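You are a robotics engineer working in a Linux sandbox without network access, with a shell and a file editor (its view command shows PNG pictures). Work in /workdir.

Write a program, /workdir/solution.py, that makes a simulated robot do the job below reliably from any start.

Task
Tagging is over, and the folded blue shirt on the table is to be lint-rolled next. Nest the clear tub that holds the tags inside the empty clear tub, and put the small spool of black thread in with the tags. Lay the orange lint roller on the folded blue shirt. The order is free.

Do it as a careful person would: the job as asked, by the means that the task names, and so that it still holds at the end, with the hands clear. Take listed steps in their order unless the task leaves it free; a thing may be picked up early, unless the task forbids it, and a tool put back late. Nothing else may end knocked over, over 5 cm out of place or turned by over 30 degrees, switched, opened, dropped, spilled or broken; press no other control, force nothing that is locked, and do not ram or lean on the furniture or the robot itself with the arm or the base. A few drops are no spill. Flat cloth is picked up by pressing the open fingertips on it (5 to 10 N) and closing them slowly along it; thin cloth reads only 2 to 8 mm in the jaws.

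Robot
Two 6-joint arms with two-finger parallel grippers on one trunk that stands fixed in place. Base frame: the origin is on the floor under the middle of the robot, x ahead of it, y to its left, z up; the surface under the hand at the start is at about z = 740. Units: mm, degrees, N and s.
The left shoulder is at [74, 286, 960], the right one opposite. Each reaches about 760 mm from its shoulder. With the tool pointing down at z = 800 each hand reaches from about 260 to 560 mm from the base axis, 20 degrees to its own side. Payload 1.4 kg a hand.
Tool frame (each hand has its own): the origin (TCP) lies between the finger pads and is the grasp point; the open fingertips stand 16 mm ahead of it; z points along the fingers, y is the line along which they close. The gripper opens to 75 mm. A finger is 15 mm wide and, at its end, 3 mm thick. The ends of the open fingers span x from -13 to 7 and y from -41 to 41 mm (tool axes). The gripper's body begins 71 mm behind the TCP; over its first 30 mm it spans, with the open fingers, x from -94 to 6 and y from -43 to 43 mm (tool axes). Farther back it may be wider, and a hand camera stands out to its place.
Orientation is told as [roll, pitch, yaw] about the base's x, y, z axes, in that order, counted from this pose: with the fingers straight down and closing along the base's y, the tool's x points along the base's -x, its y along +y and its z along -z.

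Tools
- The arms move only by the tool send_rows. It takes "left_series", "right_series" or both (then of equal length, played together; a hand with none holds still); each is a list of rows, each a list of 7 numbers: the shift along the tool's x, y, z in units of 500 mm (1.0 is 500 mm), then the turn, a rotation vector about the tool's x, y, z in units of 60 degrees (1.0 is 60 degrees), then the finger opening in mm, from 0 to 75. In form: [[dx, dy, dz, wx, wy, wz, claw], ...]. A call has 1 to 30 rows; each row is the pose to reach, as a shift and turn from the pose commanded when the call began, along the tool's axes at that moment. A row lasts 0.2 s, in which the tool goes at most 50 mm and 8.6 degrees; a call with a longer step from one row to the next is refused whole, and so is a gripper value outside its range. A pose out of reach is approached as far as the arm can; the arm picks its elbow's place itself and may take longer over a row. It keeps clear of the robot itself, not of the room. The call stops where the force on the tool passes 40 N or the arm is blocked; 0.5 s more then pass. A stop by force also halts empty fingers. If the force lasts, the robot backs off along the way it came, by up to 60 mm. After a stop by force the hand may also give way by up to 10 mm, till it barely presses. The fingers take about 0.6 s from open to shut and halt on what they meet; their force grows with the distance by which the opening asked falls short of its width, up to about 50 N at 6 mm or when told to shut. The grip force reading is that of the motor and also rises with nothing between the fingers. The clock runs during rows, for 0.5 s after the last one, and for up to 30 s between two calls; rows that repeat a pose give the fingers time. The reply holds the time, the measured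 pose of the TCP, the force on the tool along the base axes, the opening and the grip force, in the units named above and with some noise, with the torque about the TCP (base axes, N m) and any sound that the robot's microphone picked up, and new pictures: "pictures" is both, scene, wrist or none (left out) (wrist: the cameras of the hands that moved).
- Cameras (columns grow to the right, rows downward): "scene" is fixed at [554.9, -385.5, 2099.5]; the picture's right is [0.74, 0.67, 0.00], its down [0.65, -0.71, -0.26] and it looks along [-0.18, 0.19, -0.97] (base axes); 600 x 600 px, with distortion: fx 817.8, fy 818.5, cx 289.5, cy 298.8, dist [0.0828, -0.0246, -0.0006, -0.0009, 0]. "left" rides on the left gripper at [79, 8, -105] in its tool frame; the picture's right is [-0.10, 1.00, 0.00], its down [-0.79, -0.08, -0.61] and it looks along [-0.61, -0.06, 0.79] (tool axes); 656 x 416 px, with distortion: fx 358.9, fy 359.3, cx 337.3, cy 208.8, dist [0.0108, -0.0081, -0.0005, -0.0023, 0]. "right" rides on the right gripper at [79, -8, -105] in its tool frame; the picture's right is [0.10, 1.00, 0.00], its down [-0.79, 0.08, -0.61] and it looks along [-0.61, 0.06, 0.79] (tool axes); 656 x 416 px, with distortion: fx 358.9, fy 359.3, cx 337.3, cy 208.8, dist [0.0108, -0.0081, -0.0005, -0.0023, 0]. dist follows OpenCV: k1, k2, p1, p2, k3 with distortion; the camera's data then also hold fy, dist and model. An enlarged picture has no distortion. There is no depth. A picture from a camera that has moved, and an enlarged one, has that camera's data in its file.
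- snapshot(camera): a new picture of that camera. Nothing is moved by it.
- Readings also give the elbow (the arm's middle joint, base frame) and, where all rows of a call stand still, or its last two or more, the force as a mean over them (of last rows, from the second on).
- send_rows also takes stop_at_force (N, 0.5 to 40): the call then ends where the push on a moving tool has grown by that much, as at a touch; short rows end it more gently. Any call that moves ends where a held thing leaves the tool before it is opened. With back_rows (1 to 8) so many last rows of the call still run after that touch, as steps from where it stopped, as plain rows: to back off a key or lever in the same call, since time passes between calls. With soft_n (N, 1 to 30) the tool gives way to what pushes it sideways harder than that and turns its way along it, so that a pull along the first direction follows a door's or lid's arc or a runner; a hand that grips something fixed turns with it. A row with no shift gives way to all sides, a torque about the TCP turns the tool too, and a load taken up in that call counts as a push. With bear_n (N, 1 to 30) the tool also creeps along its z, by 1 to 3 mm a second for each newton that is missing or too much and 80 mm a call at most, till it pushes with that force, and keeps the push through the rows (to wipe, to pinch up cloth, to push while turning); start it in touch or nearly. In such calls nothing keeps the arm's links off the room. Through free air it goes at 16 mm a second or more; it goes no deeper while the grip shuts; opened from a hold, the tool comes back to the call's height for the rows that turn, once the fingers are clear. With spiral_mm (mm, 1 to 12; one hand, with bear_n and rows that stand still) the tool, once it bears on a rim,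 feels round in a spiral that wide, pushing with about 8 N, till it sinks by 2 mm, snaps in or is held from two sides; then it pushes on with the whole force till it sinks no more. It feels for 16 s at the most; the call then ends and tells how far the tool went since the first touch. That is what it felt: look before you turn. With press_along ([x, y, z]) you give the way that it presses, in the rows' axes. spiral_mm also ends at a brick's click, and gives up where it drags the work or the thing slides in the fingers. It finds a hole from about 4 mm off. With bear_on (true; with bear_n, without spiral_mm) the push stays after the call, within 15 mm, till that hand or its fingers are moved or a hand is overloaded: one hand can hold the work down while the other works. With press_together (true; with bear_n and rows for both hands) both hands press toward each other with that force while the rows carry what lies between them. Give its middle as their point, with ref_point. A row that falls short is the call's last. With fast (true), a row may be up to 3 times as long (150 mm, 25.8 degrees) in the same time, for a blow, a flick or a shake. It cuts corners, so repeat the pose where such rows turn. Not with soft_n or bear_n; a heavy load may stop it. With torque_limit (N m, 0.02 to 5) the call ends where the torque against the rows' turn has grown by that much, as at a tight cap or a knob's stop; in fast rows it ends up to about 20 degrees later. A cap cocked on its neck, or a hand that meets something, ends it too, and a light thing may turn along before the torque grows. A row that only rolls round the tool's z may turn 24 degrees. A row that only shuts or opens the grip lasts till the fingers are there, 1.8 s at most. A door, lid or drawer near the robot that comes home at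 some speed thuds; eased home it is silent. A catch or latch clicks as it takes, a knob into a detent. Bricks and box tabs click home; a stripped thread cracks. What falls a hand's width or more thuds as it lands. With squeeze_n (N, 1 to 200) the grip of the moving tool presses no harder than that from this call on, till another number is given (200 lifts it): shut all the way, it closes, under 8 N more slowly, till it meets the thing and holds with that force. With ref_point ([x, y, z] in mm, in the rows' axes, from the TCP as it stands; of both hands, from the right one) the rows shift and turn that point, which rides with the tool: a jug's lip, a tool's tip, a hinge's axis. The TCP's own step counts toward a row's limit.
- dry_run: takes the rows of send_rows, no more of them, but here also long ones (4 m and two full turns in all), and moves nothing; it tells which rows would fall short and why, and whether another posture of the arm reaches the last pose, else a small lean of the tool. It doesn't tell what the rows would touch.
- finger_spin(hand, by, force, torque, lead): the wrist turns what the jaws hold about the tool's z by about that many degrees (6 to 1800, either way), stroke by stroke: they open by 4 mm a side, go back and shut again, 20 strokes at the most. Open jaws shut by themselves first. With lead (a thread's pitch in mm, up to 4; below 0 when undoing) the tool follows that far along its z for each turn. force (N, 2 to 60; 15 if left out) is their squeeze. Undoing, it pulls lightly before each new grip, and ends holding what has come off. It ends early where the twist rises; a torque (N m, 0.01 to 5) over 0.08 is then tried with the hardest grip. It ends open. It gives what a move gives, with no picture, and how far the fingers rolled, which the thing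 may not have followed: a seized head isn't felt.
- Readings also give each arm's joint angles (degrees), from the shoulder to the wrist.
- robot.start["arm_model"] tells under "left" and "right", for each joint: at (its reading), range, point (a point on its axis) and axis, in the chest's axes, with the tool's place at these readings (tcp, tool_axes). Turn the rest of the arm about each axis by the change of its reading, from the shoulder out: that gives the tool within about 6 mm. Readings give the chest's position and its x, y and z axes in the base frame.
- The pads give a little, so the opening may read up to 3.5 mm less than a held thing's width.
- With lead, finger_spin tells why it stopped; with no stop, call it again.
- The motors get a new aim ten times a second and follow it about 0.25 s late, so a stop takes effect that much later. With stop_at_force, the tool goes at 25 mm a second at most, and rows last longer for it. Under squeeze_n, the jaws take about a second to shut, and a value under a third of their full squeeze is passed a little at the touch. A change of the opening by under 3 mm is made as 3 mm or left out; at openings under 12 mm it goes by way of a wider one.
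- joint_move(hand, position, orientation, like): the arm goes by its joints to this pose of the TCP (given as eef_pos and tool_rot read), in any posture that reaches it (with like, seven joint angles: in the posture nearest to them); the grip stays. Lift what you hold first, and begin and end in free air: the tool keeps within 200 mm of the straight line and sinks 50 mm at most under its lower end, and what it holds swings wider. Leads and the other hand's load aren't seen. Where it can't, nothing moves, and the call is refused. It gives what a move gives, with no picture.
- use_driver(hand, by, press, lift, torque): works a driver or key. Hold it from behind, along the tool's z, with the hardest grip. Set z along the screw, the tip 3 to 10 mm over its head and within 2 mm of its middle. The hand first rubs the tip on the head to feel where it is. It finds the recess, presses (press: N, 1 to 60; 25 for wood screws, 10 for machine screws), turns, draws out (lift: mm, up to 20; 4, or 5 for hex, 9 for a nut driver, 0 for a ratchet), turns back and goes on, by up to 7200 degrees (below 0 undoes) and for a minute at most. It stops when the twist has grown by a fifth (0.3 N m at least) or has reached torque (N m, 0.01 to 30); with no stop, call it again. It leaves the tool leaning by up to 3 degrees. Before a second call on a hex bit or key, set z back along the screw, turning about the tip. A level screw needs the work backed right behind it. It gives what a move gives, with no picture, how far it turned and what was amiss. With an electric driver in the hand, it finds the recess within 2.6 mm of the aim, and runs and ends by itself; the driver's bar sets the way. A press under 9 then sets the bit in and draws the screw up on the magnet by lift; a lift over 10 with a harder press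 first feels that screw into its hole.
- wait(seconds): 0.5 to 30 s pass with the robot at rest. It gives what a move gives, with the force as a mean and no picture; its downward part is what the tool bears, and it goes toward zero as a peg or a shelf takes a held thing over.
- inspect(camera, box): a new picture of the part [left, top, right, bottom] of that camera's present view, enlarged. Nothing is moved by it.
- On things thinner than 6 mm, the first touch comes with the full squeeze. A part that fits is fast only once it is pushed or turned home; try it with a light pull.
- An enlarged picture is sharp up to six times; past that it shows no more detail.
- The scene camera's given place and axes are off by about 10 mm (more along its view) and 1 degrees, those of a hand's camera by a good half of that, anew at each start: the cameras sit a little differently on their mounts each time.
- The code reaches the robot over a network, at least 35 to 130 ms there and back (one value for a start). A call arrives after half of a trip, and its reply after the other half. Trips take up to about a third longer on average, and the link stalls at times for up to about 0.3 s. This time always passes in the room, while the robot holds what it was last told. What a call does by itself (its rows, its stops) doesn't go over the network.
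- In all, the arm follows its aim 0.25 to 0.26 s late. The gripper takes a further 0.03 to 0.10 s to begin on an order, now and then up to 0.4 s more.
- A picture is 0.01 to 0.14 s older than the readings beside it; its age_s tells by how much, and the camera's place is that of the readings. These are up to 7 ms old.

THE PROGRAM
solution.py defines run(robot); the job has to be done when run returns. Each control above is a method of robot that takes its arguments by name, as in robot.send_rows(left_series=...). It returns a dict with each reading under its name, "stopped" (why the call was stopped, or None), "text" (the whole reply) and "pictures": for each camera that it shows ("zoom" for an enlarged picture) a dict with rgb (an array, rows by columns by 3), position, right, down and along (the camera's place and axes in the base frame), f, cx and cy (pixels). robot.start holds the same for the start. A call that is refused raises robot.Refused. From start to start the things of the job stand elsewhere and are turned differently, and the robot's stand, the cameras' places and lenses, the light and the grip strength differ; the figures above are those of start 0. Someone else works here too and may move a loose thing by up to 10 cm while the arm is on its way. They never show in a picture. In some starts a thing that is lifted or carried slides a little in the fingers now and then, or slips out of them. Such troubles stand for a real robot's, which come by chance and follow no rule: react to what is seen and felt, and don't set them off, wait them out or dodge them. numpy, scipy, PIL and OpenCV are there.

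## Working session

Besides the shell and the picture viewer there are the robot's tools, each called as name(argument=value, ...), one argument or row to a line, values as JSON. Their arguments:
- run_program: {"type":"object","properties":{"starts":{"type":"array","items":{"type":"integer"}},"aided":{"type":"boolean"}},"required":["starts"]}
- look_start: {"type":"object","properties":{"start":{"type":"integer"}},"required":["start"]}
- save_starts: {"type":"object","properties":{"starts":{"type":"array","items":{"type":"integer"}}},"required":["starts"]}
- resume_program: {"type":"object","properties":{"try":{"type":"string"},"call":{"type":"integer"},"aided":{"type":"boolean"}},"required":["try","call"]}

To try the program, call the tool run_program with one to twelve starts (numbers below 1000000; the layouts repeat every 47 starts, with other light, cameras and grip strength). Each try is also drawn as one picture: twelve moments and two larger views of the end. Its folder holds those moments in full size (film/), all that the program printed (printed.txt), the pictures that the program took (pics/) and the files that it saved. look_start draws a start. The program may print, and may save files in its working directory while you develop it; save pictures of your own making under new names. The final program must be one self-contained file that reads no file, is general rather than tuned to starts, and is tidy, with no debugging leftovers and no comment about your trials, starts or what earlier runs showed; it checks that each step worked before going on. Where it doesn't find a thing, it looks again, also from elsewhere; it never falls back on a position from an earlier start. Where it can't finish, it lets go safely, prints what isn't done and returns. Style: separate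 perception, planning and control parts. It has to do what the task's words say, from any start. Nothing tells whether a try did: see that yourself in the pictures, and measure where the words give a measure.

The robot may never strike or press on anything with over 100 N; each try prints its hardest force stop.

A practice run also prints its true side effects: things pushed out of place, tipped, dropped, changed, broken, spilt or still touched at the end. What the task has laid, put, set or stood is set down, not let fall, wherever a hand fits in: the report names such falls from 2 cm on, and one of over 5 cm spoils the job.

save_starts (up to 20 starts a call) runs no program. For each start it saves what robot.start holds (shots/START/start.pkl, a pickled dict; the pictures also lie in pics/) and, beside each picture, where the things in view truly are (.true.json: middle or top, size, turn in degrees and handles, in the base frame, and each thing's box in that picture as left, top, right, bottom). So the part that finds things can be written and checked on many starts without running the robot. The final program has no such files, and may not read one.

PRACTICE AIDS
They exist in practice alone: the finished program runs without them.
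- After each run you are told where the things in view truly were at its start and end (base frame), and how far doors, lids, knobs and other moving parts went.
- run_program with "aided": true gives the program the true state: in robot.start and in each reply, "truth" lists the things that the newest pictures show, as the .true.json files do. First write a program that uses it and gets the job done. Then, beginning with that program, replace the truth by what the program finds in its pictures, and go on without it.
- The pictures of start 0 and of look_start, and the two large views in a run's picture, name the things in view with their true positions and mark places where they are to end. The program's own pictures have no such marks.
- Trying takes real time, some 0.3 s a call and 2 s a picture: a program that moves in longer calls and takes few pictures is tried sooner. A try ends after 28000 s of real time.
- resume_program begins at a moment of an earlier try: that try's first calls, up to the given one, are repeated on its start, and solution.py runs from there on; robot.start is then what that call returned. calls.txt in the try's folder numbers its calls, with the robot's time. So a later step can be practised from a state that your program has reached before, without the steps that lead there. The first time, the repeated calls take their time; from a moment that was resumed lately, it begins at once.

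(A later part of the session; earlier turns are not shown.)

```bash
cd /workdir; cat parts/70_job.py
```

```text
# ======================================================================================
# Control: moving one thing
# ======================================================================================

@dataclass(frozen=True)
class Step:
    words: str
    thing: str
    target: str
    goals: object       # from the layout to the poses the thing may end in, each with a cost
    test: object        # from the layout to whether the step is done

    def can_be_judged(self, layout):
        return self.thing in layout and self.target in layout

    def is_done(self, layout):
        return self.can_be_judged(layout) and self.test(layout)


STEPS = (Step("put the spool in with the tags", "spool", "tag tub", spool_goals, spool_is_with_tags),
         Step("nest the tag tub in the empty tub", "tag tub", "empty tub", tub_goals, tubs_are_nested),
         Step("lay the lint roller on the shirt", "roller", "shirt", roller_goals, roller_is_on_shirt))
SQUEEZE = {"spool": 20.0, "tag tub": 35.0, "empty tub": 35.0, "roller": 200.0}


def attempt(action, *arguments):
    """Runs the action; tells whether it went through without trouble. A fit without a solution is trouble too."""
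    try:
        action(*arguments)
    except (Trouble, np.linalg.LinAlgError) as trouble:
        print(f"Trouble: {trouble}.")
        note("TROUBLE", str(trouble))
        return False
    return True


class Move:
    """One try at a step: fetch the thing, carry it, set it down, and leave the hand empty and parked."""

    def __init__(self, job, step, thing):
        self.job, self.step, self.thing, self.layout = job, step, thing, job.layout
        self.arm = self.plan = self.start = self.grasp = None
        self.relay = self.holding = self.low = False
        self.room = 1.0

    def _planner(self, **options):
        target = None if self.relay else self.step.target
        return Planner(self.job.calibration, self.layout, self.thing, target, room=self.room, **options)

    def _bare_table(self, room):
        return self.job.scene.bare_table(room, transform(self.start, BODIES[self.thing]))

    def _table_goals(self):
        target = self.layout[self.step.target]
        middle = target.middle() if isinstance(target, Shirt) else target[:2, 3]
        return table_goals(self.thing, self.start, middle, self._bare_table(14.0))

    def _plans(self):
        """Direct plans first, then plans that rest the thing where a direct plan exists; then both with less room."""
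        for room in (1.0, 0.35):
            self.room, self.relay = room, False
            direct, goals = self._planner(), self.step.goals(self.layout)
            yield from direct.plans(self.start, goals)
            self.relay = True
            for plan in itertools.islice(self._planner().plans(self.start, self._table_goals()), 30):
                if next(direct.plans(plan.goal, goals), None):
                    yield plan

    def _look(self):
        """A tub in the fingers hides too much of the table for the arm to learn from the view."""
        hidden = "tub" in self.thing and self.arm.opening == 0.0
        return self.arm.look(None if hidden else self.job.scene.table, bodies_of(self.layout))

    def _is_in_place(self, views, name):
        """Whether the first view that shows the thing has it where the layout does; if not, the layout is mended."""
        before = self.layout[name]
        for view in views:
            pose = confirm(view, name, self.layout)
            if pose is not None:
                self.layout[name] = pose
                return True
            found = find_things(view, grid_around(before, 260.0), [name], {} if "tub" in name else self.layout)
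            if name in found and gap_between(found[name], before)[0] < 140.0:
                if cargo_of(self.layout, name):
                    found.update(find_spool(view, grid_around(found[name], 120.0), found[name]))
                note("moved", name, found[name][:3, 3] - before[:3, 3])
                self.layout.update(found)
                return False
        self._note_unseen(name)
        return True

    def _note_unseen(self, name):
        if not self.job.doubt_is_settled(name):
            raise Trouble(f"the {name} isn't seen where it was")

    def _tool(self):
        """The tool's pose for the planned grasp of the thing as it lies."""
        return self.layout[self.thing] @ self.plan.grasp.tool

    def _choose(self):
        """Takes the best plan that hasn't failed before, and its arm."""
        self.start = self.layout[self.thing]
        self.plan = next((plan for plan in self._plans() if not self.job.has_failed(plan)), None)
        if self.plan is None:
            self.job.failed_plans.clear()
            raise Trouble(f"no arm has a way to move the {self.thing}")
        note("plan", self.thing, self.plan.hand, type(self).__name__, self.relay, self.plan.cost, self.plan.grasp.width, "tilt", np.degrees(np.arccos(min(1, -self._tool()[2, 2]))), self._tool()[:3, 3], self.plan.goal[:3, 3], [pose[2, 3].round() for pose in self.plan.path[::3]])
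        if self.arm is not self.job.arms[self.plan.hand]:
            self._leave()
            self.arm = self.job.arms[self.plan.hand]

    def _hover(self, pose):
        """Swings the hand to above its grasp of the thing at that pose."""
        self.arm.swing_to(self._planner().hover(self.plan.hand, pose @ self.plan.grasp.tool))

    def _can_be_followed(self):
        start, end = self._tool(), self.plan.goal @ self.plan.grasp.tool
        path = self.plan.path[::1 + len(self.plan.path) // 20] + self.plan.path[-1:]
        return self.arm.can_follow([stand_off(start), start, *path, end, stand_off(end)])

    def _line_up(self):
        """Goes to the stand-off, by sight; tells whether the thing still lies where the plan has it."""
        self.low = True
        for _ in range(3):
            self.arm.follow([stand_off(self._tool())], 25.0)
            if not self._is_in_place([self._look()], self.thing):
                return False
            if is_near(self.arm.pose(), stand_off(self._tool()), 7.0, 3.0):
                break
        return True

    def _approach(self):
        """Brings the open hand just before the thing, planning anew whenever that has been moved."""
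        for _ in range(10):
            self._rise()
            self._choose()
            if not attempt(self._hover, self.start):
                self.job.failed_plans.append(self.plan)
                continue
            view = self._look()
            if not self.arm.is_calibrated():
                self.job.calibrate(self.arm)
            elif self._is_in_place([view], self.thing):
                if not self._can_be_followed():
                    self.job.failed_plans.append(self.plan)
                elif self._line_up():
                    return
        raise Trouble(f"the hand doesn't get to the {self.thing}")

    def _check_grip(self):
        note("gap", self.arm.gap(), self.arm.reply[self.arm.hand + "_ft_force"])
        if not self.grasp.holds_at(self.arm.gap()):
            raise Trouble(f"the {self.thing} isn't in the fingers")

    def _take(self):
        self.start, self.grasp = self.layout[self.thing], self.plan.grasp
        self.arm.set_fingers(self.grasp.opening())
        for back, step, within in ((35.0, 18.0, 4.0), (0.0, 12.0, 2.0)):
            aim = drawn_back(self._tool(), back)
            self.arm.move_to(aim, step, within)
            x, y, ahead = transform(inverse(self.arm.pose()), aim[:3, 3])
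            if ahead > 6.0 or np.hypot(x, y) > 10.0:
                raise Trouble(f"something holds the hand off the {self.thing}")
        self.arm.set_fingers(0.0, squeeze_n=SQUEEZE[self.thing])
        self._check_grip()
        if self.arm.gap() > self.grasp.width + self.grasp.slack:
            raise Trouble(f"the fingers have caught more than they should of the {self.thing}")
        self.holding = True
        for name in cargo_of(self.layout, self.thing):
            del self.layout[name]

    def _load(self):
        """The pose of the thing in the fingers."""
        return self.arm.pose() @ inverse(self.grasp.tool)

    def _measure_load(self, view):
        """A small thing is taken to sit in the fingers as planned."""

    def _check_lift(self):
        """For a small thing the opening tells all."""

    def _look_at_load(self):
        self.layout[self.thing] = self._load()
        view = self._look()
        self._measure_load(view)
        self.layout[self.thing] = self._load()
        block_body(view, transform(self._load(), BODIES[self.thing]))
        return view

    def _deliver(self, goals):
        """Carries the thing to above the best of the goals; gives that goal and the tool's pose over it."""
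        for margin, grasp in itertools.product((1.5, -10.0), (self.grasp, self.plan.grasp)):
            planner = self._planner(least_margin=margin)
            plan = planner.delivery(self.arm.hand, grasp, self.arm.pose() @ inverse(grasp.tool), planner.free(goals))
            if plan is not None:
                self.grasp = grasp
                self.arm.follow(plan.path, 26.0)
                self._check_grip()
                return plan.goal, plan.path[-1]
        raise Trouble(f"the arm has no way on with the {self.thing}")

    def _glance_at(self, name):
        view = self.job.scene.glance(self.layout[name])
        block_body(view, transform(self._load(), BODIES[self.thing]))
        note("look", "scene", view=view)
        return view

    def _views_of_target(self, tool, view):
        """Views of the target tub: from beside the tool's pose over it, then from back where the load came from."""
        target = self.step.target
        rim = transform(self.layout[target], Tub.EDGES.points)
        way = self._planner().lookout(self.arm.hand, self.grasp, tool, view, tool @ inverse(self.arm.mount()), rim)
        note("lookout", way and way[-1][:3, 3] - tool[:3, 3])
        if way and self.arm.can_follow(way):
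            self.arm.follow(way, 26.0)
        yield self._look_at_load()
        yield self._glance_at(target)
        self._deliver([(self.start, 0.0)])
        yield self._glance_at(target)

    def _carry(self, view):
        """Brings the load, which the view shows, over its goal, following a tub that has been moved; gives the goal."""
        target = self.step.target
        if self.relay or target == "shirt":
            return self._deliver([(self.plan.goal, 0.0)] if self.relay else self.step.goals(self.layout))[0]
        for _ in range(3):
            goal, tool = self._deliver(self.step.goals(self.layout))
            goal_in_target = inverse(self.layout[target]) @ goal
            if self._is_in_place(self._views_of_target(tool, view), target):
                others = [(pose, cost + 5.0) for pose, cost in self.step.goals(self.layout)]
                return self._deliver([(self.layout[target] @ goal_in_target, 0.0)] + others)[0]
        raise Trouble(f"the {target} doesn't stay in place")

    def _come_down(self, tool):
        for _ in range(2):
            self.arm.follow([raised(tool, -2.0)], 9.0)
            note("down", step_between(tool, self.arm.pose())[:3], self.arm.gap(), self.arm.reply[self.arm.hand + "_ft_force"])
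            if self.arm.pose()[2, 3] < tool[2, 3] + 2.0:
                break

    def _lower_to(self, goal):
        tool = goal @ self.grasp.tool
        self.arm.move_to(raised(tool, min(self.arm.pose()[2, 3] - tool[2, 3], 42.0)), 16.0, 2.5)
        self._come_down(tool)

    def _set_down(self, goal):
        self._lower_to(goal)
        self.holding = False

    def _transport(self):
        self.arm.follow([raised(self._tool(), 32.0)], 12.0)
        self._check_grip()
        view = self._look_at_load()
        self._check_lift()
        self._set_down(self._carry(view))

    def _rise(self):
        """Draws the hand back along its fingers and up into free air."""
        if self.low:
            tool = self.arm.pose()
            self.arm.follow([stand_off(tool)], 16.0)
            hover = self._planner().hover(self.arm.hand, tool)
            self.arm.opening = WIDE_OPEN
            self.arm.follow([raised(stand_off(tool), 20.0) if hover is None else hover], 30.0)
            self.low = False

    def _put_aside(self):
        """Sets down what the hand still holds: where it came from, or else on bare table."""
        self.relay = True
        goals = [(self.start, 0.0)] + [(pose, cost + 5.0) for pose, cost in self._table_goals()]
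        self._set_down(self._deliver(goals)[0])

    def _lower_in_place(self):
        self.arm.lower(transform(self._load(), BODIES[self.thing])[:, 2].min() - TABLE_Z)

    def _let_go(self):
        for action in (self._put_aside, self._lower_in_place):
            if self.holding and self.grasp.holds_at(self.arm.gap()):
                attempt(action)
        if self.low and self.arm.opening == 0.0:
            self.layout[self.thing] = self._load()
            attempt(self.arm.set_fingers, max(self.grasp.opening(), min(self.arm.gap() + 15.0, WIDE_OPEN)))

    def _leave(self):
        if self.arm is not None:
            for action in (self._rise, self.arm.park):
                attempt(action)

    def run(self):
        try:
            self._approach()
            self._take()
            self._transport()
        except Trouble:
            self.job.failed_plans += [self.plan] if self.plan else []
            raise
        finally:
            self._let_go()
            self._leave()


class Nesting(Move):
    """A tub is large enough for its slant in the fingers to matter, and may catch on the other's rim.

    Once the two have touched, the empty tub may cling to the load; if it is gone from its place, both are put there.
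    """

    def __init__(self, job, step, thing):
        super().__init__(job, step, thing)
        self.scouts = set()
        self.touched = self.clings = False

    def _choose(self):
        """Each arm first looks at the goal with its hand empty, to learn its own error there."""
        super()._choose()
        if not self.relay and self.arm not in self.scouts and gap_between(self.start, self.plan.goal)[0] > 100.0:
            self.scouts.add(self.arm)
            if attempt(self._hover, self.plan.goal):
                view = self._look()
                if self.arm.is_calibrated():
                    self._is_in_place([view], self.step.target)
                self._choose()

    def _take(self):
        super()._take()
        self.touched = clearance(transform(self.start, BODIES[self.thing]), self._planner().target) < 5.0

    def _views_of_target(self, tool, view):
        return itertools.islice(super()._views_of_target(tool, view), 2 if self.touched else None)

    def _note_unseen(self, name):
        self.clings = self.touched
        if not self.clings:
            super()._note_unseen(name)

    def _measure_load(self, view):
        """Mends the grasp by what the view shows of the tub; tells whether it shows it well."""
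        if is_near(self.grasp.tool, self.plan.grasp.tool, 4.5, 3.0):
            self.grasp = self.plan.grasp
        fit = Tub.fit_held(view, self._load(), self.arm.pose())
        change = inverse(self.plan.grasp.tool) @ inverse(fit.pose) @ self.arm.pose()  # dev
        note("held", change[:3, 3], np.degrees(turn_vector(change[:3, :3])), fit.share, fit.in_view)
        if shows_well := fit.share > 0.5:
            self.grasp = Grasp(inverse(fit.pose) @ self.arm.pose(), self.grasp.width)
        return shows_well

    def _check_lift(self):
        """A tub that has swung far in the fingers at once is put back before it falls."""
        if not is_near(self.grasp.tool, self.plan.grasp.tool, 20.0, 18.0):
            self.grasp = self.plan.grasp
            super()._set_down(self.start)
            raise Trouble(f"the {self.thing} hangs badly in the fingers")

    def _is_seated(self, goal):
        note("seated", step_between(goal, self._load())[:3], np.degrees(tilt_of(self._load())))
        return self._load()[2, 3] < goal[2, 3] + 4.5 and tilt_of(self._load()) < rad(5.0)

    def _set_down(self, goal):
        tries_left = 3
        while not (self.relay or self.clings):
            if not tries_left:
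                raise Trouble(f"the {self.thing} doesn't go into its seat")
            tries_left -= 1
            self._look_at_load()
            self._lower_to(goal)
            if (self._measure_load(self._look()) or not tries_left) and self._is_seated(goal):
                self.holding = False
                return
            self.arm.follow([raised(self.arm.pose(), 45.0)], 12.0)
            self._check_grip()
            self.touched = True
            goal = self._carry(self._look_at_load())
        super()._set_down(goal)


class Laying(Move):
    """The roller may droop in the fingers. If its roll lands early, the grip is eased so that it can level out."""

    def _lower_to(self, goal):
        tool = goal @ self.grasp.tool
        for height in (45.0, 30.0, 20.0, 10.0, 2.0):
            aim = raised(tool, min(self.arm.pose()[2, 3] - tool[2, 3], height))
            self.arm.follow([aim], 9.0)
            note("lay", height, step_between(aim, self.arm.pose())[:3], self.arm.reply[self.arm.hand + "_ft_force"])
            if not is_near(self.arm.pose(), aim, 6.0, 3.0):
                self.arm.set_fingers(0.0, squeeze_n=5.0)
                break
        self._come_down(tool)


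class Slide(Move):
    """Draws a thing along the table, out from under the robot's platform."""

    def _planner(self, **options):
        return SlidePlanner(self.job.calibration, self.layout, self.thing, None, **options)

    def _plans(self):
        planner, home = self._planner(), self.job.homes.setdefault(self.thing, self.start)
        return planner.plans(self.start, nearby_goals(self.thing, home, planner.platform, self._bare_table(0.0)))

    def _transport(self):
        """The thing lags in the fingers, so the last bit is slid by sight."""
        self.holding = False
        self.arm.follow(self.plan.path, 10.0)
        for _ in range(3):
            self._check_grip()
            self.layout[self.thing] = self._load()
            pose = confirm(self._look(), self.thing, self.layout)
            if pose is None or is_near(pose, self.plan.goal, 2.0, 1.5):
                break
            self.arm.move_to(self.plan.goal @ inverse(pose) @ self.arm.pose(), 6.0, 2.0)


# ======================================================================================
# Control: the job
# ======================================================================================

class Job:
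    """Surveys the table, makes a move that is still needed, and surveys again till all is seen to be done."""

    TRIES = 9

    def __init__(self, robot):
        self.robot = robot
        self.calibration = Calibration({hand: Kinematics(robot.start, hand) for hand in HANDS})
        self.arms = {hand: Arm(robot, hand, self.calibration) for hand in HANDS}
        self.scene = SceneCamera(robot)
        self.layout, self.doubted, self.homes, self.failed_plans = {}, {}, {}, []

    def has_failed(self, plan):
        return any(plan.hand == failed.hand and is_near(plan.path[0], failed.path[0], 10.0, 7.0)
                   for failed in self.failed_plans)

    def doubt_is_settled(self, name):
        """Whether a hand failed to see the thing here before, and a survey has shown it here again since."""
        before, self.doubted[name] = self.doubted.get(name), self.layout[name]
        return before is not None and gap_between(before, self.layout[name])[0] < 8.0

    def _views_from_above(self, arm):
        """Views from poses that together cover the table on the arm's side."""
        is_bare = self.scene.bare_table(0.0)
        for bearing, distance in itertools.product(rad([-10, -45, 25]), (260.0, 400.0)):
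            yaw = arm.side * bearing
            position = np.append(arm.kinematics.base + distance * np.array([np.cos(yaw), np.sin(yaw)]), 930.0)
            pose = self.calibration.base() @ tool_pose(position, yaw)
            below = pose[:3, 3] + lattice((120, 20), (120, 20), (0, 1))
            if is_bare(below).mean() > 0.25 and attempt(arm.swing_to, pose):
                yield arm.look(self.scene.table, bodies_of(self.layout))

    def calibrate(self, arm):
        if not any(arm.is_calibrated() for _ in self._views_from_above(arm)):
            raise Trouble(f"the {arm.hand} hand's camera finds no part of the table that it knows")

    def _missing(self):
        return [name for name in THINGS if name not in self.layout]

    def _search_with(self, arm):
        views = self._views_from_above(arm)
        while self._missing() and (view := next(views, None)):
            area = grid_around(shifted(view.pose, 180.0 * unit(view.pose[:3, 2] * [1, 1, 0])), 300.0)
            self.layout.update(find_things(view, area, self._missing(), self.layout))
        attempt(arm.park)

    def survey(self):
        """Finds the things anew: with the scene camera, twice if need be, and then with the hands' cameras."""
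        for arm in self.arms.values():
            attempt(arm.park)
        before, self.layout = self.layout, self.scene.survey(self.layout)
        if self.scene.base is not None and self.calibration.seen_base is None:
            self.calibration.anchor(self.scene.base)
        for hand, arm in self.arms.items():
            if not before and not arm.is_calibrated():
                start = self.robot.start
                arm.place(View(start["pictures"][hand]), start, self.scene.table, bodies_of(self.layout))
        if self._missing():
            self.layout = {**self.layout, **self.scene.survey(before)}
        for hand in reversed(HANDS):
            self._search_with(self.arms[hand])
        note("layout", {name: pose.middle() if name == "shirt" else (inverse(self.calibration.base()) @ pose)[:3, 3] for name, pose in self.layout.items()}, [step.is_done(self.layout) for step in STEPS], view=self.scene.view, layout=self.layout)

    def undone(self):
        return [step for step in STEPS if not step.is_done(self.layout)]

    def _next_move(self, step):
        for name in (step.thing, step.target):
            if name in BODIES and Planner(self.calibration, self.layout, name, None).is_caught(self.layout[name]):
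                return Slide(self, step, name)
        return {"spool": Move, "tag tub": Nesting, "roller": Laying}[step.thing](self, step, step.thing)

    def run(self):
        tries = dict.fromkeys(STEPS, 0)
        while True:
            self.survey()
            steps = [step for step in self.undone() if step.can_be_judged(self.layout) and tries[step] < self.TRIES]
            if not steps:
                return
            step = min(steps, key=lambda step: tries[step] // 3)
            tries[step] += 1
            attempt(self._next_move(step).run)


def run(robot):
    job = Job(robot)
    try:
        job.run()
    except robot.Refused as refusal:
        print(f"The robot refused a call: {refusal}")
    for step in job.undone():
        print(f"Not done, or not seen to be done: {step.words}.")
    if not job.undone():
        print("The job is done.")
```

```bash
cd /workdir; cat dev/heldset.py; echo ------; cat dev/t87.py; echo ------; cat dev/t88.py; echo ------; cat dev/t89.py; echo -----; cat dev/exp_cling.py; echo ----; cat dev/rec.py
```

```text
# builds held.pkl: recorded held-tub views with the tool's pose and the planned grasp
from rec import *
import glob,re
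def cases(name):
    st,calls,LOG=rec(name); lines=open(f'/workdir/runs/{name}/log.txt').read().split('\n'); out=[]
    byn={}
    for e in LOG:
        if e['kind']=='look': byn[e['n']]=e
    lays={e['n']:e['layout'] for e in LOG if e['kind']=='layout'}
    told={h:inverse(View(st['pictures'][h]).read_pose)@read_tool_pose(st,h) for h in HANDS}; shifts={h:[] for h in HANDS}; last=None; grasp=None; hand=None
    for l in lines:
        m=re.match(r'@(\d+) layout',l)
        if m: L=lays[int(m.group(1))]
        m=re.match(r'@(\d+) look (left|right) .* (\d)$',l)
        if m and int(m.group(1))>11:
            n,h=int(m.group(1)),m.group(2); e=byn[n]; prev,last=last,e
            if calls[n-2][2][h+'_finger_gap']>74.5 and len(shifts[h])<7:
                v=view_of(e); v.pose=e['read_pose']; v.blocked[:]=0; f=find_open_fingers(v,v.pose@told[h])
                if f.share>.75: shifts[h].append((inverse(v.pose)@f.pose)[:3,3]-told[h][:3,3])
        m=re.match(r'@(\d+) plan tag tub (\w+) Nesting.* tilt ([\d.]+)',l)
        if m: hand=m.group(2); tilt=float(m.group(3)); grasp=None
        m=re.match(r'@(\d+) held \[(.*)\] \[(.*)\] ([\d.]+) ([\d.]+)',l)
        if m:
            mount=shifted(told[hand],np.median(shifts[hand],axis=0) if shifts[hand] else 0.)
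            first=grasp is None
            if first:
                t=inverse(L['tag tub'])@drawn_back(prev['pose']@mount,-60.)
                grasp=min((g.tool for g in tub_grasps(L['tag tub'])),key=lambda g:gap_between(g,t)[0]+100*gap_between(g,t)[1])
            e=byn[int(m.group(1))]
            out.append(dict(name=name,n=e['n'],tilt=tilt,e=e,tool=e['pose']@mount,grasp=grasp,first=first,r=np.array(m.group(3).split(),float),share=float(m.group(4))))
    return out
if __name__=='__main__':
    R=[]
    for f in sorted(glob.glob('/workdir/runs/0[2-9]*/rec.pkl')):
        R+=cases(f.split('/')[-2])
    pickle.dump(R,open('held.pkl','wb')); print(len(R))
------
from rec import *
from multiprocessing import Pool
R=pickle.load(open('held.pkl','rb'))
def one(c):
    v=view_of(c['e']); P=c['tool']@inverse(c['grasp']); t=time.time()
    f=Tub.fit_held(v,P,c['tool']); return inverse(c['grasp'])@inverse(f.pose)@c['tool'],f,time.time()-t
if __name__=='__main__':
    O=Pool(2).map(one,R)
    for c,(ch,f,t) in zip(R,O):
        if c['first']: print('\n'+c['name'].replace('_start',':'),c['tilt'],end=' ')
        r=np.degrees(turn_vector(ch[:3,:3])); print('[%.0f,%.0f|%.0f,%.0f/%.0f]'%(*r[:2],ch[0,3],ch[2,3],100*f.share),end=' ')
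    print('\n',np.mean([o[2] for o in O]))
------
# as in the program: each fit starts from the one before
from rec import *
from multiprocessing import Pool
R=pickle.load(open('held.pkl','rb')); G=[]
for c in R:
    if c['first']: G.append([])
    G[-1].append(c)
def one(g):
    grasp=g[0]['grasp']; s=g[0]['name'].replace('_start',':')+' %.0f '%g[0]['tilt']
    for c in g:
        f=Tub.fit_held(view_of(c['e']),c['tool']@inverse(grasp),c['tool']); grasp=inverse(f.pose)@c['tool']; ch=inverse(c['grasp'])@grasp
        s+='[%.0f,%.0f|%.0f,%.0f/%.0f] '%(*np.degrees(turn_vector(ch[:3,:3]))[:2],ch[0,3],ch[2,3],100*f.share)
    return s
if __name__=='__main__': print('\n'.join(Pool(2).map(one,[g for g in G if len(g)>1],1)))
------
from rec import *
R=pickle.load(open('held.pkl','rb')); ims=[]; grasp=None
for c in R:
    if c['name']=='025_start85' and c['n']<130:
        if grasp is None or is_near(grasp,c['grasp'],4.5,3.): grasp=c['grasp']
        v=view_of(c['e']); im=v.rgb.copy(); f=Tub.fit_held(v,c['tool']@inverse(grasp),c['tool']); grasp=inverse(f.pose)@c['tool']; ch=inverse(c['grasp'])@grasp
        f0=Tub.fit_held(v,c['tool']@inverse(c['grasp']),c['tool']); ch0=inverse(c['grasp'])@inverse(f0.pose)@c['tool']
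        print(c['n'],ch[:3,3],'%.2f'%f.share,ch0[:3,3],np.degrees(turn_vector(ch0[:3,:3])),'%.2f'%f0.share)
        draw(im,v,transform(f.pose,Tub.DENSE_EDGES.points[::3]),(0,255,0),14); cv2.putText(im,'%d'%c['n'],(400,25),0,.6,(255,255,255),2)
        if c['n'] in (75,85,98,123): ims.append(im)
save('a',grid(ims,2))
-----

# EXPERIMENT: the first descent is too deep and slanted, and is judged not seated
_lower0, _seated0, _done = Nesting._lower_to, Nesting._is_seated, []
def _lower_bad(self, goal):
    _lower0(self, goal)
    if not _done:
        self.arm.follow([raised(self.arm.pose(), -9.0)], 4.0)
        note("PRESSED", self.arm.gap(), self.arm.reply[self.arm.hand + "_ft_force"])
def _seated_bad(self, goal):
    ok = _seated0(self, goal) and bool(_done); _done.append(1); return ok
Nesting._lower_to, Nesting._is_seated = _lower_bad, _seated_bad
----
import sys,time; sys.path.insert(0,'/workdir/dev')
from common import *
from lib import *
np.set_printoptions(precision=1,suppress=True,linewidth=200)
def draw(im,v,P,c,r=12):
    for p in v.project(P):
        if np.all(np.abs(p)<5000): cv2.circle(im,(int(p[0]*16),int(p[1]*16)),r,c,-1,cv2.LINE_AA,4)
def view_of(e):
    v=View(dict(rgb=cv2.imdecode(e['rgb'],1),f=e['focal'][0],fy=e['focal'][1],cx=e['centre'][0],cy=e['centre'][1],dist=e['dist'],right=e['pose'][:3,0],down=e['pose'][:3,1],along=e['pose'][:3,2],position=e['pose'][:3,3]))
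    v.blocked=cv2.imdecode(e['blocked'],0); v.n=e['n']; v.layout=e['layout']; return v.balanced(e['cast'])
def rec(name): return pickle.load(open(f'/workdir/runs/{name}/rec.pkl','rb'))
def crop(v,P,half,size=440,im=None):
    c=v.project(P); s=size/(2*half*float(v.pixels_per_mm(P)))
    return cv2.warpAffine(v.rgb if im is None else im,np.array([[s,0,size/2-s*c[0]],[0,s,size/2-s*c[1]]]),(size,size),flags=cv2.INTER_CUBIC)
```

```bash
cd /workdir/dev; nproc; time python3 t87.py; time python3 t88.py
```

```text
2

020:17 34.3 [-0,-0|1,1/88] [1,-0|1,2/82] [0,-0|1,2/80] [0,-0|1,2/79] 
020:24 20.5 [-0,0|1,0/94] [0,0|1,1/97] [0,0|2,-0/99] [0,0|1,-0/97] 
020:25 13.0 [-0,0|2,1/86] [-0,0|1,1/88] [-0,0|2,-0/87] [0,1|1,-0/88] 
020:27 13.0 [0,-0|2,1/89] [0,-0|1,1/89] [1,-0|2,1/86] [-2,-3|0,2/78] 
020:28 15.2 [-0,-1|-2,-1/85] [-0,-1|-1,-2/88] [-0,-1|-1,-2/85] [-0,-0|-2,-3/95] 
020:6 15.2 [-0,-1|0,-1/69] [-1,-1|0,-1/71] [-3,0|0,1/74] [-1,-3|2,1/78] 
021:29 20.5 [1,0|1,4/84] 
021:29 20.5 [-0,0|2,1/89] [-1,0|1,2/94] [-0,0|2,0/86] [0,0|2,-0/95] 
021:30 15.2 [-1,-0|-1,-2/88] 
021:32 27.1 [0,-1|-2,-0/89] 
021:33 13.0 [1,-0|-1,-3/90] 
023:30 15.2 [-0,-1|-1,-0/83] 
023:30 30.2 [1,1|-0,1/90] [1,2|-1,1/94] [2,2|-0,1/95] [1,2|0,1/94] 
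023:32 27.1 [0,0|2,1/90] 
023:32 27.1 [0,-1|0,-0/91] [3,3|-4,-2/94] [2,3|-3,-4/92] [6,3|-5,-2/90] [5,4|-5,-4/91] [6,4|-5,-4/95] [12,7|-7,-4/71] [13,11|-2,0/67] [11,8|-7,-4/69] [18,14|-4,-1/65] [18,13|-3,2/71] [11,8|-3,0/63] [7,8|-6,-6/99] 
023:32 27.1 [0,-0|1,-0/97] [0,-0|2,-1/95] [0,-0|2,-1/89] [0,-0|1,-0/91] 
023:37 13.0 [-1,-0|2,2/84] 
023:37 13.9 [-1,-0|-3,-1/88] [-0,0|-3,-2/90] [-1,0|-4,-0/97] [-1,-8|-2,1/89] [-1,-8|-2,-0/91] [-1,-9|-1,0/90] [-2,-8|-4,2/96] [-1,-8|-4,1/88] 
023:39 13.0 [1,0|-1,-0/92] 
023:39 15.2 [0,2|-1,2/78] [-0,1|5,0/92] [-1,1|5,1/89] [-0,1|6,-1/86] 
024:50 13.0 [1,-1|0,0/90] [0,-1|-1,-2/88] [0,-0|-1,-2/95] [1,-1|-0,-1/94] 
024:51 13.0 [-1,-0|1,-0/90] [2,3|1,-0/80] [2,3|1,-0/84] [1,3|3,-1/84] 
024:54 15.2 [1,1|1,2/92] [1,1|1,1/89] [1,1|2,1/92] [0,1|1,1/87] 
024:56 41.7 [-0,-1|0,2/74] [-0,0|-1,0/68] [0,0|-2,-0/75] [1,1|-2,-0/76] 
024:57 15.2 [-1,1|1,-0/75] [0,1|1,-1/90] [-0,1|3,-2/88] [-0,-0|3,-1/93] 
024:61 41.7 [-0,0|-1,-4/64] [0,-1|-1,-3/74] [0,-1|-1,-2/64] [-0,-1|-2,-1/71] 
024:73 15.2 [1,-1|-1,1/92] [1,-0|-1,1/87] [1,-1|-1,1/88] [1,-1|-1,1/86] 
024:85 41.7 [-0,-1|-3,-1/74] [-0,-1|-3,-1/77] [-0,-1|-3,-1/73] [-2,1|-3,1/72] [-1,1|-3,0/75] [-1,1|-1,-4/68] 
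025:61 41.7 [-0,0|0,-4/65] [1,-1|-0,-2/68] [-0,-0|-1,-2/66] [-0,-1|-1,0/72] [-1,-0|-2,1/69] [-0,-0|-0,-2/68] [-1,-0|-2,1/66] [-0,-0|-1,-2/73] 
025:66 13.0 [1,-1|-1,-1/95] [2,-1|-1,-1/97] [2,-2|-1,-1/97] [2,-2|-1,-1/99] [2,-2|-1,-1/98] [2,-2|-1,-1/97] [2,-2|-1,-1/97] [2,-2|-1,-1/98] 
025:85 41.7 [-1,-1|-1,0/77] [-1,-1|-4,-1/62] [-1,-1|-4,-1/67] [-1,-1|-4,-1/63] [-1,-1|-4,-1/60] [-1,-1|-4,-1/66] [-1,-1|-4,-1/64] [-2,-1|-4,-1/64] [-5,11|-3,-1/55] [-1,-1|-4,-1/65] [-1,-1|-4,-1/67] [-3,-1|-4,-1/64] [-2,-0|-4,-1/64] [-1,-0|-4,-1/76] 
025:85 20.5 [-1,-2|-2,-1/92] [0,-1|-4,-3/99] [2,-1|-6,-6/91] [-1,-2|-5,-1/92] 
 1.3257061216953028
020:17 34 [-0,-0|1,1/88] [1,-0|1,3/84] [1,-0|0,4/81] [1,-0|-0,5/81] 
020:24 20 [-0,0|1,0/94] [0,0|3,-1/97] [-0,0|3,-2/98] [-0,0|3,-2/95] 
020:25 13 [-0,0|2,1/86] [0,-0|3,2/87] [1,-0|3,3/89] [1,0|3,2/82] 
020:27 13 [0,-0|2,1/89] [0,-0|2,1/89] [1,-0|1,1/87] [-1,-3|3,-1/92] 
020:28 15 [-0,-1|-2,-1/85] [-0,-1|-2,-1/85] [0,-1|-2,-1/87] [-0,-1|-1,-2/93] 
020:6 15 [-0,-1|0,-1/69] [-0,-1|1,-1/73] [-2,-1|-1,0/73] [-1,-1|-2,1/75] 
021:29 20 [-0,0|2,1/89] [-1,-0|4,1/95] [-1,0|3,1/85] [1,0|2,-2/91] 
023:30 30 [1,1|-0,1/90] [1,2|-0,0/96] [1,2|-0,-0/94] [0,2|-1,0/94] 
023:32 27 [0,-1|0,-0/91] [3,3|-4,-1/92] [3,3|-4,-1/91] [5,3|-4,-3/90] [6,3|-4,-3/94] [6,3|-4,-2/97] [9,5|-5,-4/93] [9,5|-5,-3/97] [9,5|-5,-3/95] [12,7|-5,-7/94] [13,7|-5,-5/97] [8,7|-5,-3/95] [8,7|-6,-2/97] 
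023:32 27 [0,-0|1,-0/97] [1,-0|1,1/93] [1,-0|-0,3/91] [1,-0|-0,2/85] 
023:37 14 [-1,-0|-3,-1/88] [-1,0|-4,-1/90] [-1,0|-3,-2/95] [-1,-8|-2,1/89] [-1,-8|-3,1/90] [-1,-8|-4,2/90] [-2,-8|-4,1/93] [-2,-8|-5,3/89] 
023:39 15 [0,2|-1,2/78] [-1,2|0,2/83] [-1,1|5,1/88] [-1,1|5,0/89] 
024:50 13 [1,-1|0,0/90] [1,-1|1,-1/90] [1,-1|1,-1/93] [1,-1|0,-2/95] 
024:51 13 [-1,-0|1,-0/90] [2,2|3,-0/80] [1,2|3,-1/83] [1,3|2,-1/82] 
024:54 15 [1,1|1,2/92] [1,1|2,2/93] [0,1|2,2/95] [0,1|1,2/84] 
024:56 42 [-0,-1|0,2/74] [1,0|-2,1/72] [1,0|-2,1/73] [0,0|-2,0/73] 
024:57 15 [-1,1|1,-0/75] [-0,1|-0,-1/87] [-0,1|1,-2/88] [-1,0|1,-1/92] 
024:61 42 [-0,0|-1,-4/64] [0,-1|-1,-3/74] [0,-1|-1,-2/63] [0,-1|-2,-1/67] 
024:73 15 [1,-1|-1,1/92] [1,-1|-1,0/87] [1,-1|-1,1/88] [1,-1|-1,0/88] 
024:85 42 [-0,-1|-3,-1/74] [0,-1|-3,-0/78] [0,-1|-3,-0/75] [-2,1|-3,1/70] [-0,1|-3,1/76] [-0,1|-3,1/69] 
025:61 42 [-0,0|0,-4/65] [1,-1|-1,-2/66] [1,-1|-0,-1/70] [1,-1|-0,-1/72] [1,-1|-1,-1/66] [1,-1|-1,-1/69] [0,-1|-1,-1/66] [-0,-1|-1,-0/70] 
025:66 13 [1,-1|-1,-1/95] [2,-1|-2,-1/98] [2,-1|-2,-1/97] [2,-1|-1,-2/99] [1,-1|-1,-2/97] [1,-1|-1,-2/96] [2,-1|-2,-2/97] [1,-1|-1,-2/97] 
025:85 42 [-1,-1|-1,0/77] [-2,-1|-4,-1/63] [-1,-1|-4,-1/70] [-1,-1|-4,-1/64] [-1,-1|-4,-1/65] [-0,-1|-4,-1/65] [-1,-1|-4,-1/63] [-2,-1|-4,-1/63] [-2,-1|-4,-2/64] [-2,-1|-4,-1/65] [-1,-1|-4,-2/66] [-3,-1|-4,-1/63] [-1,-0|-5,-0/64] [-1,-0|-4,-1/78] 
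025:85 20 [-1,-2|-2,-1/92] [-1,-2|-3,-0/97] [-1,-2|-4,1/97] [-1,-2|-5,1/92] 
real	1m35.926s
user	2m57.998s
sys	0m4.743s

real	1m30.319s
user	2m49.022s
sys	0m6.065s
```

```bash
cd /workdir; cat runs/025_start85/log.txt | cut -c1-220 | grep -n "" | sed -n 1,140p
```

```text
1:@11 height [519.0 95.5 740.0] 0.96 1.00 741.9 0.89
2:@11 height [447.4 -204.1 746.0] 0.95 1.00 747.9 0.85
3:@11 platform [-19.3 -29.3] 0.07 0.63 0.59 19
4:@11 tubs (((empty tub) [518.5 95.0] 0.96 1.00) ((tag tub) [447.5 -204.0] 0.95 1.00) ((empty tub tag tub) [447.0 -203.0] 0.86 1.00) ((empty tub tag tub) [211.0 -747.0] 0.71 0.31))
5:@11 spool (([302.1 -214.1 761.2] True 1.10) ([494.3 -193.9 769.2] True 0.47) ([412.9 -184.0 762.0] False 0.47))
6:@11 roller ([600.4 -207.6] 0.96 0.27)
7:@11 look left 0.84 [0.7 11.2 2.6] 2.17 left 0.30 1
8:@11 look right 0.82 [-0.6 -1.9 4.8] 2.60 left 0.28 1
9:@11 layout {empty tub: [537.9 123.6 740.0], tag tub: [466.6 -175.3 740.0], spool: [321.2 -185.2 761.2], roller: [619.4 -179.0 740.0], shirt: [439.3 -559.9]} (False False False)
10:@11 plan spool right Move False 0.00 28.0 tilt 0.00 [299.1 -214.1 767.2] [447.5 -204.0 769.2] (843.0 844.0 844.0)
11:@15 look right 0.84 [0.6 -1.2 -0.2] 0.25 left 0.32 2
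12:@15 confirm spool [-0.2 0.1 0.0] 0.02 0.93 1.00
13:@15 sight 70.2 [-0.0 -0.0 0.0]
14:@19 look right 0.81 [-0.1 -0.6 -0.2] 0.11 left 0.38 3
15:@19 confirm spool [0.1 -0.1 0.0] 0.02 0.95 1.00
16:@19 sight 64.2 [0.0 0.0 -0.0]
17:@21   move [-0.3 -0.1 -0.1] 0.51
18:@22   move [-1.8 -1.1 -2.1] 0.27
19:@23   move [-1.0 -0.3 -0.2] 0.24
20:@24 gap 24.8 (1.30 -0.90 0.20)
21:@25 gap 24.8 (-1.80 -0.20 -1.20)
22:@27 look right 0.84 [-0.1 0.8 -1.0] 0.13 left 0.85 3
23:@28 gap 24.8 (-6.2 -0.70 -1.90)
24:@28 lookout [-30.0 -30.0 12.0]
25:@32 look right 0.93 [0.4 1.7 -0.4] 0.39 left 1.02 3
26:@32 confirm tag tub [-1.5 0.6 0.0] 0.00 0.94 0.62
27:@32 sight 64.1 [-0.2 -0.1 0.5]
28:@33 gap 24.8 (-3.9 -1.80 -0.70)
29:@34   move [0.0 -0.4 0.2] 0.28
30:@35 down [-1.0 0.2 -2.3] 24.8 (-1.10 -0.80 3.6)
31:@48 tubs (((empty tub) [518.5 95.0] 0.96 1.00) ((tag tub) [448.0 -204.0] 0.95 1.00) ((empty tub tag tub) [447.0 -203.0] 0.86 1.00) ((empty tub tag tub) [211.0 -750.0] 0.71 0.31))
32:@48 spool (([448.4 -205.2 769.2] True 1.12) ([449.1 -206.3 762.0] True 1.08) ([494.3 -193.9 769.2] True 0.48))
33:@48 roller ([600.6 -209.4] 0.92 0.27)
34:@48 layout {empty tub: [537.9 123.6 740.0], tag tub: [467.1 -175.3 740.0], spool: [467.4 -176.5 769.2], roller: [619.7 -180.9 740.0], shirt: [439.3 -559.9]} (True False False)
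35:@48 plan tag tub left Nesting False 4.3 5.5 tilt 41.7 [436.8 -145.0 788.3] [518.5 95.0 760.5] (822.0 862.0 865.0 865.0 865.0)
36:@52 look left 0.93 [1.0 3.6 1.3] 1.18 left 0.43 2
37:@52 confirm empty tub [-0.7 -0.2 0.0] 0.00 0.90 0.62
38:@52 sight 29.5 [0.1 -0.3 -0.2]
39:@52 plan tag tub left Nesting False 4.3 5.5 tilt 41.7 [436.8 -145.0 788.3] [517.9 94.8 760.5] (822.0 862.0 865.0 865.0 865.0)
40:@56 look left 0.88 [-2.5 2.7 -4.9] 1.23 left 0.57 3
41:@56 confirm tag tub [-0.7 -2.5 0.0] 0.00 0.87 0.56
42:@56 sight 28.4 [1.9 -0.6 -1.1]
43:@60 look left 0.69 [0.7 0.4 -0.7] 0.34 left 0.63 4
44:@60 confirm tag tub [0.5 -0.0 0.0] 0.50 0.83 0.54
45:@60 sight 21.1 [-0.1 0.0 0.1]
46:@62   move [0.0 0.1 -0.4] 0.17
47:@63   move [0.4 -0.6 0.4] 0.21
48:@64 gap 5.1 (-2.60 3.4 1.40)
49:@65 gap 5.1 (-0.20 -0.60 -2.60)
50:@67 look left None [0.0 0.0 0.0] 0.00 left 0.00 4
51:@67 held [-1.3 -0.7 1.1] [-0.5 -0.5 -1.0] 0.78 0.98
52:@68 gap 5.1 (-7.9 0.40 -1.30)
53:@68 lookout [-150.0 30.0 12.0]
54:@72 look left None [0.0 0.0 0.0] 0.00 left 0.00 4
55:@72 held [-3.7 -0.5 -1.4] [-1.0 -1.1 -1.0] 0.62 0.95
56:@72 confirm empty tub [0.2 -0.7 0.0] 0.00 0.84 0.67
57:@72 sight 27.0 [0.4 -0.4 -0.3]
58:@73 gap 5.1 (-6.6 0.50 -1.20)
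59:@75 look left None [0.0 0.0 0.0] 0.00 left 0.00 4
60:@75 held [-3.9 -1.2 -1.5] [-0.7 -0.8 -0.4] 0.68 0.97
61:@76   move [-1.3 1.5 -3.4] 0.59
62:@77   move [-1.6 -0.4 -2.2] 0.27
63:@78   move [0.2 1.5 1.9] 0.33
64:@79 down [-0.4 -0.5 -4.1] 5.1 (1.90 -0.60 1.00)
65:@80 PRESSED 5.1 (-5.6 0.20 3.4)
66:@82 look left None [0.0 0.0 0.0] 0.00 left 0.00 4
67:@82 held [-4.1 -0.3 -1.2] [-1.5 -1.2 -0.8] 0.65 0.97
68:@82 seated [-1.6 0.6 -5.7] 0.43
69:@83 gap 5.1 (1.60 0.10 -2.30)
70:@85 look left None [0.0 0.0 0.0] 0.00 left 0.00 4
71:@85 held [-2.2 0.9 6.3] [-4.0 2.1 -2.2] 0.66 0.92
72:@86 gap 5.1 (10.1 -0.50 0.50)
73:@86 lookout [-150.0 0.0 12.0]
74:@90 look left None [0.0 0.0 0.0] 0.00 left 0.00 4
75:@90 held [-2.0 1.4 6.9] [-4.4 2.3 -2.4] 0.63 0.94
76:@90 confirm empty tub [-3.6 -0.1 0.0] 0.00 0.87 0.65
77:@90 sight 29.5 [-0.5 0.4 0.4]
78:@91 gap 5.1 (-9.7 0.80 -1.40)
79:@93 look left None [0.0 0.0 0.0] 0.00 left 0.00 4
80:@93 held [-1.2 1.2 6.6] [-3.8 2.4 -2.6] 0.62 0.97
81:@94   move [1.2 1.1 -1.2] 0.42
82:@95 down [0.7 -4.8 5.0] 5.1 (-7.9 1.20 2.90)
83:@96 down [1.6 -2.8 3.1] 5.1 (-8.2 0.30 2.80)
84:@98 look left None [0.0 0.0 0.0] 0.00 left 0.00 4
85:@98 held [0.7 1.2 15.7] [-6.0 5.3 -4.0] 0.73 0.87
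86:@98 seated [0.8 0.8 12.3] 4.9
87:@99 gap 5.1 (1.20 -0.80 -2.20)
88:@101 look left None [0.0 0.0 0.0] 0.00 left 0.00 4
89:@101 held [-0.3 0.1 15.1] [-5.0 4.6 -3.1] 0.63 0.97
90:@102 gap 5.1 (7.2 0.10 1.20)
91:@102 lookout [-150.0 0.0 12.0]
92:@106 look left None [0.0 0.0 0.0] 0.00 left 0.00 4
93:@106 held [-2.3 -0.5 14.0] [-4.3 4.2 -1.1] 0.62 0.92
94:@106 confirm empty tub [-3.3 -8.0 0.0] 1.50 0.86 0.58
95:@106 sight 29.9 [3.8 -3.4 -2.9]
96:@107 gap 5.1 (-4.5 -0.80 -1.50)
97:@109 look left None [0.0 0.0 0.0] 0.00 left 0.00 4
98:@109 held [-2.7 -0.6 12.0] [-4.1 3.5 -1.0] 0.62 0.98
99:@110   move [-3.5 1.2 -6.4] 1.14
100:@111   move [1.8 -0.4 0.9] 0.62
101:@112 down [3.2 -3.5 8.8] 5.1 (0.50 -0.30 4.3)
102:@113 down [2.1 -5.0 6.0] 5.1 (1.10 0.80 4.5)
103:@115 look left None [0.0 0.0 0.0] 0.00 left 0.00 4
104:@115 held [0.5 0.3 18.7] [-6.5 6.2 -2.8] 0.66 0.94
105:@115 seated [1.5 -3.9 13.9] 5.2
106:@116 gap 5.1 (1.30 0.20 -2.80)
107:@118 look left None [0.0 0.0 0.0] 0.00 left 0.00 4
108:@118 held [-0.4 1.0 16.5] [-6.1 5.6 -2.8] 0.66 0.93
109:@119 gap 5.1 (3.0 0.40 1.30)
110:@119 lookout [-150.0 0.0 12.0]
111:@123 look left None [0.0 0.0 0.0] 0.00 left 0.00 4
112:@123 held [-0.6 1.4 17.0] [-6.3 5.9 -2.0] 0.60 0.94
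113:@123 confirm empty tub [-5.2 -10.4 0.0] 1.00 0.87 0.58
114:@123 sight 30.5 [4.9 -4.0 -3.7]
115:@124 gap 5.1 (-12.8 1.60 -0.20)
116:@125 gap 5.1 (-4.7 5.5 0.40)
117:@126   move [0.1 0.2 -0.4] 0.17
118:@127 down [10.4 -13.4 18.4] 5.1 (2.60 -3.0 4.9)
119:@128 down [12.6 -12.6 15.9] 5.1 (-2.80 2.80 5.0)
120:@132 TROUBLE the tag tub doesn't go into its seat
121:@141 tubs (((empty tub) [556.5 15.0] 0.94 1.00) ((tag tub) [466.5 -197.5] 0.93 0.88) ((empty tub tag tub) [465.5 -196.5] 0.85 0.88) ((empty tub tag tub) [211.0 -748.5] 0.71 0.31))
122:@141 spool (([488.3 -156.2 769.2] True 0.82) ([489.2 -157.2 762.0] True 0.78) ([440.2 -180.3 762.0] False 0.49))
123:@141 roller ([600.4 -207.6] 0.96 0.27)
124:@141 layout {empty tub: [575.8 43.6 740.0], tag tub: [485.6 -168.8 740.0], spool: [507.4 -127.5 769.2], roller: [619.4 -179.0 740.0], shirt: [439.3 -559.9]} (True False False)
125:@141 plan tag tub right Nesting False 2.20 5.5 tilt 20.5 [474.5 -257.0 789.8] [556.5 15.0 760.5] (865.0 867.0 867.0 867.0)
126:@145 look right 0.87 [1.6 0.6 1.3] 0.48 left 1.06 4
127:@145 confirm empty tub [-1.5 0.6 0.0] 0.00 0.94 0.67
128:@145 sight 45.9 [-0.6 0.2 0.6]
129:@145 plan tag tub right Nesting False 1.91 5.5 tilt 20.5 [474.5 -257.0 789.8] [555.6 14.3 760.5] (865.0 867.0 867.0 867.0)
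130:@149 look right 0.82 [-0.6 -2.0 -0.1] 0.23 left 0.95 5
131:@149 confirm tag tub [0.6 0.4 0.0] 0.00 0.91 0.46
132:@149 sight 45.0 [-0.0 -0.0 0.0]
133:@153 look right 0.79 [0.3 -1.1 1.1] 0.14 left 1.20 6
134:@153 confirm tag tub [-0.5 -3.5 0.0] 0.00 0.89 0.44
135:@153 sight 40.4 [1.2 1.0 -1.3]
136:@155   move [-0.6 -0.4 -0.5] 0.13
137:@156   move [0.2 0.6 1.0] 0.21
138:@157 gap 5.1 (0.80 -0.50 2.20)
139:@158 gap 5.1 (-0.20 -0.40 -3.6)
140:@160 look right None [0.0 0.0 0.0] 0.00 left 0.00 6
```

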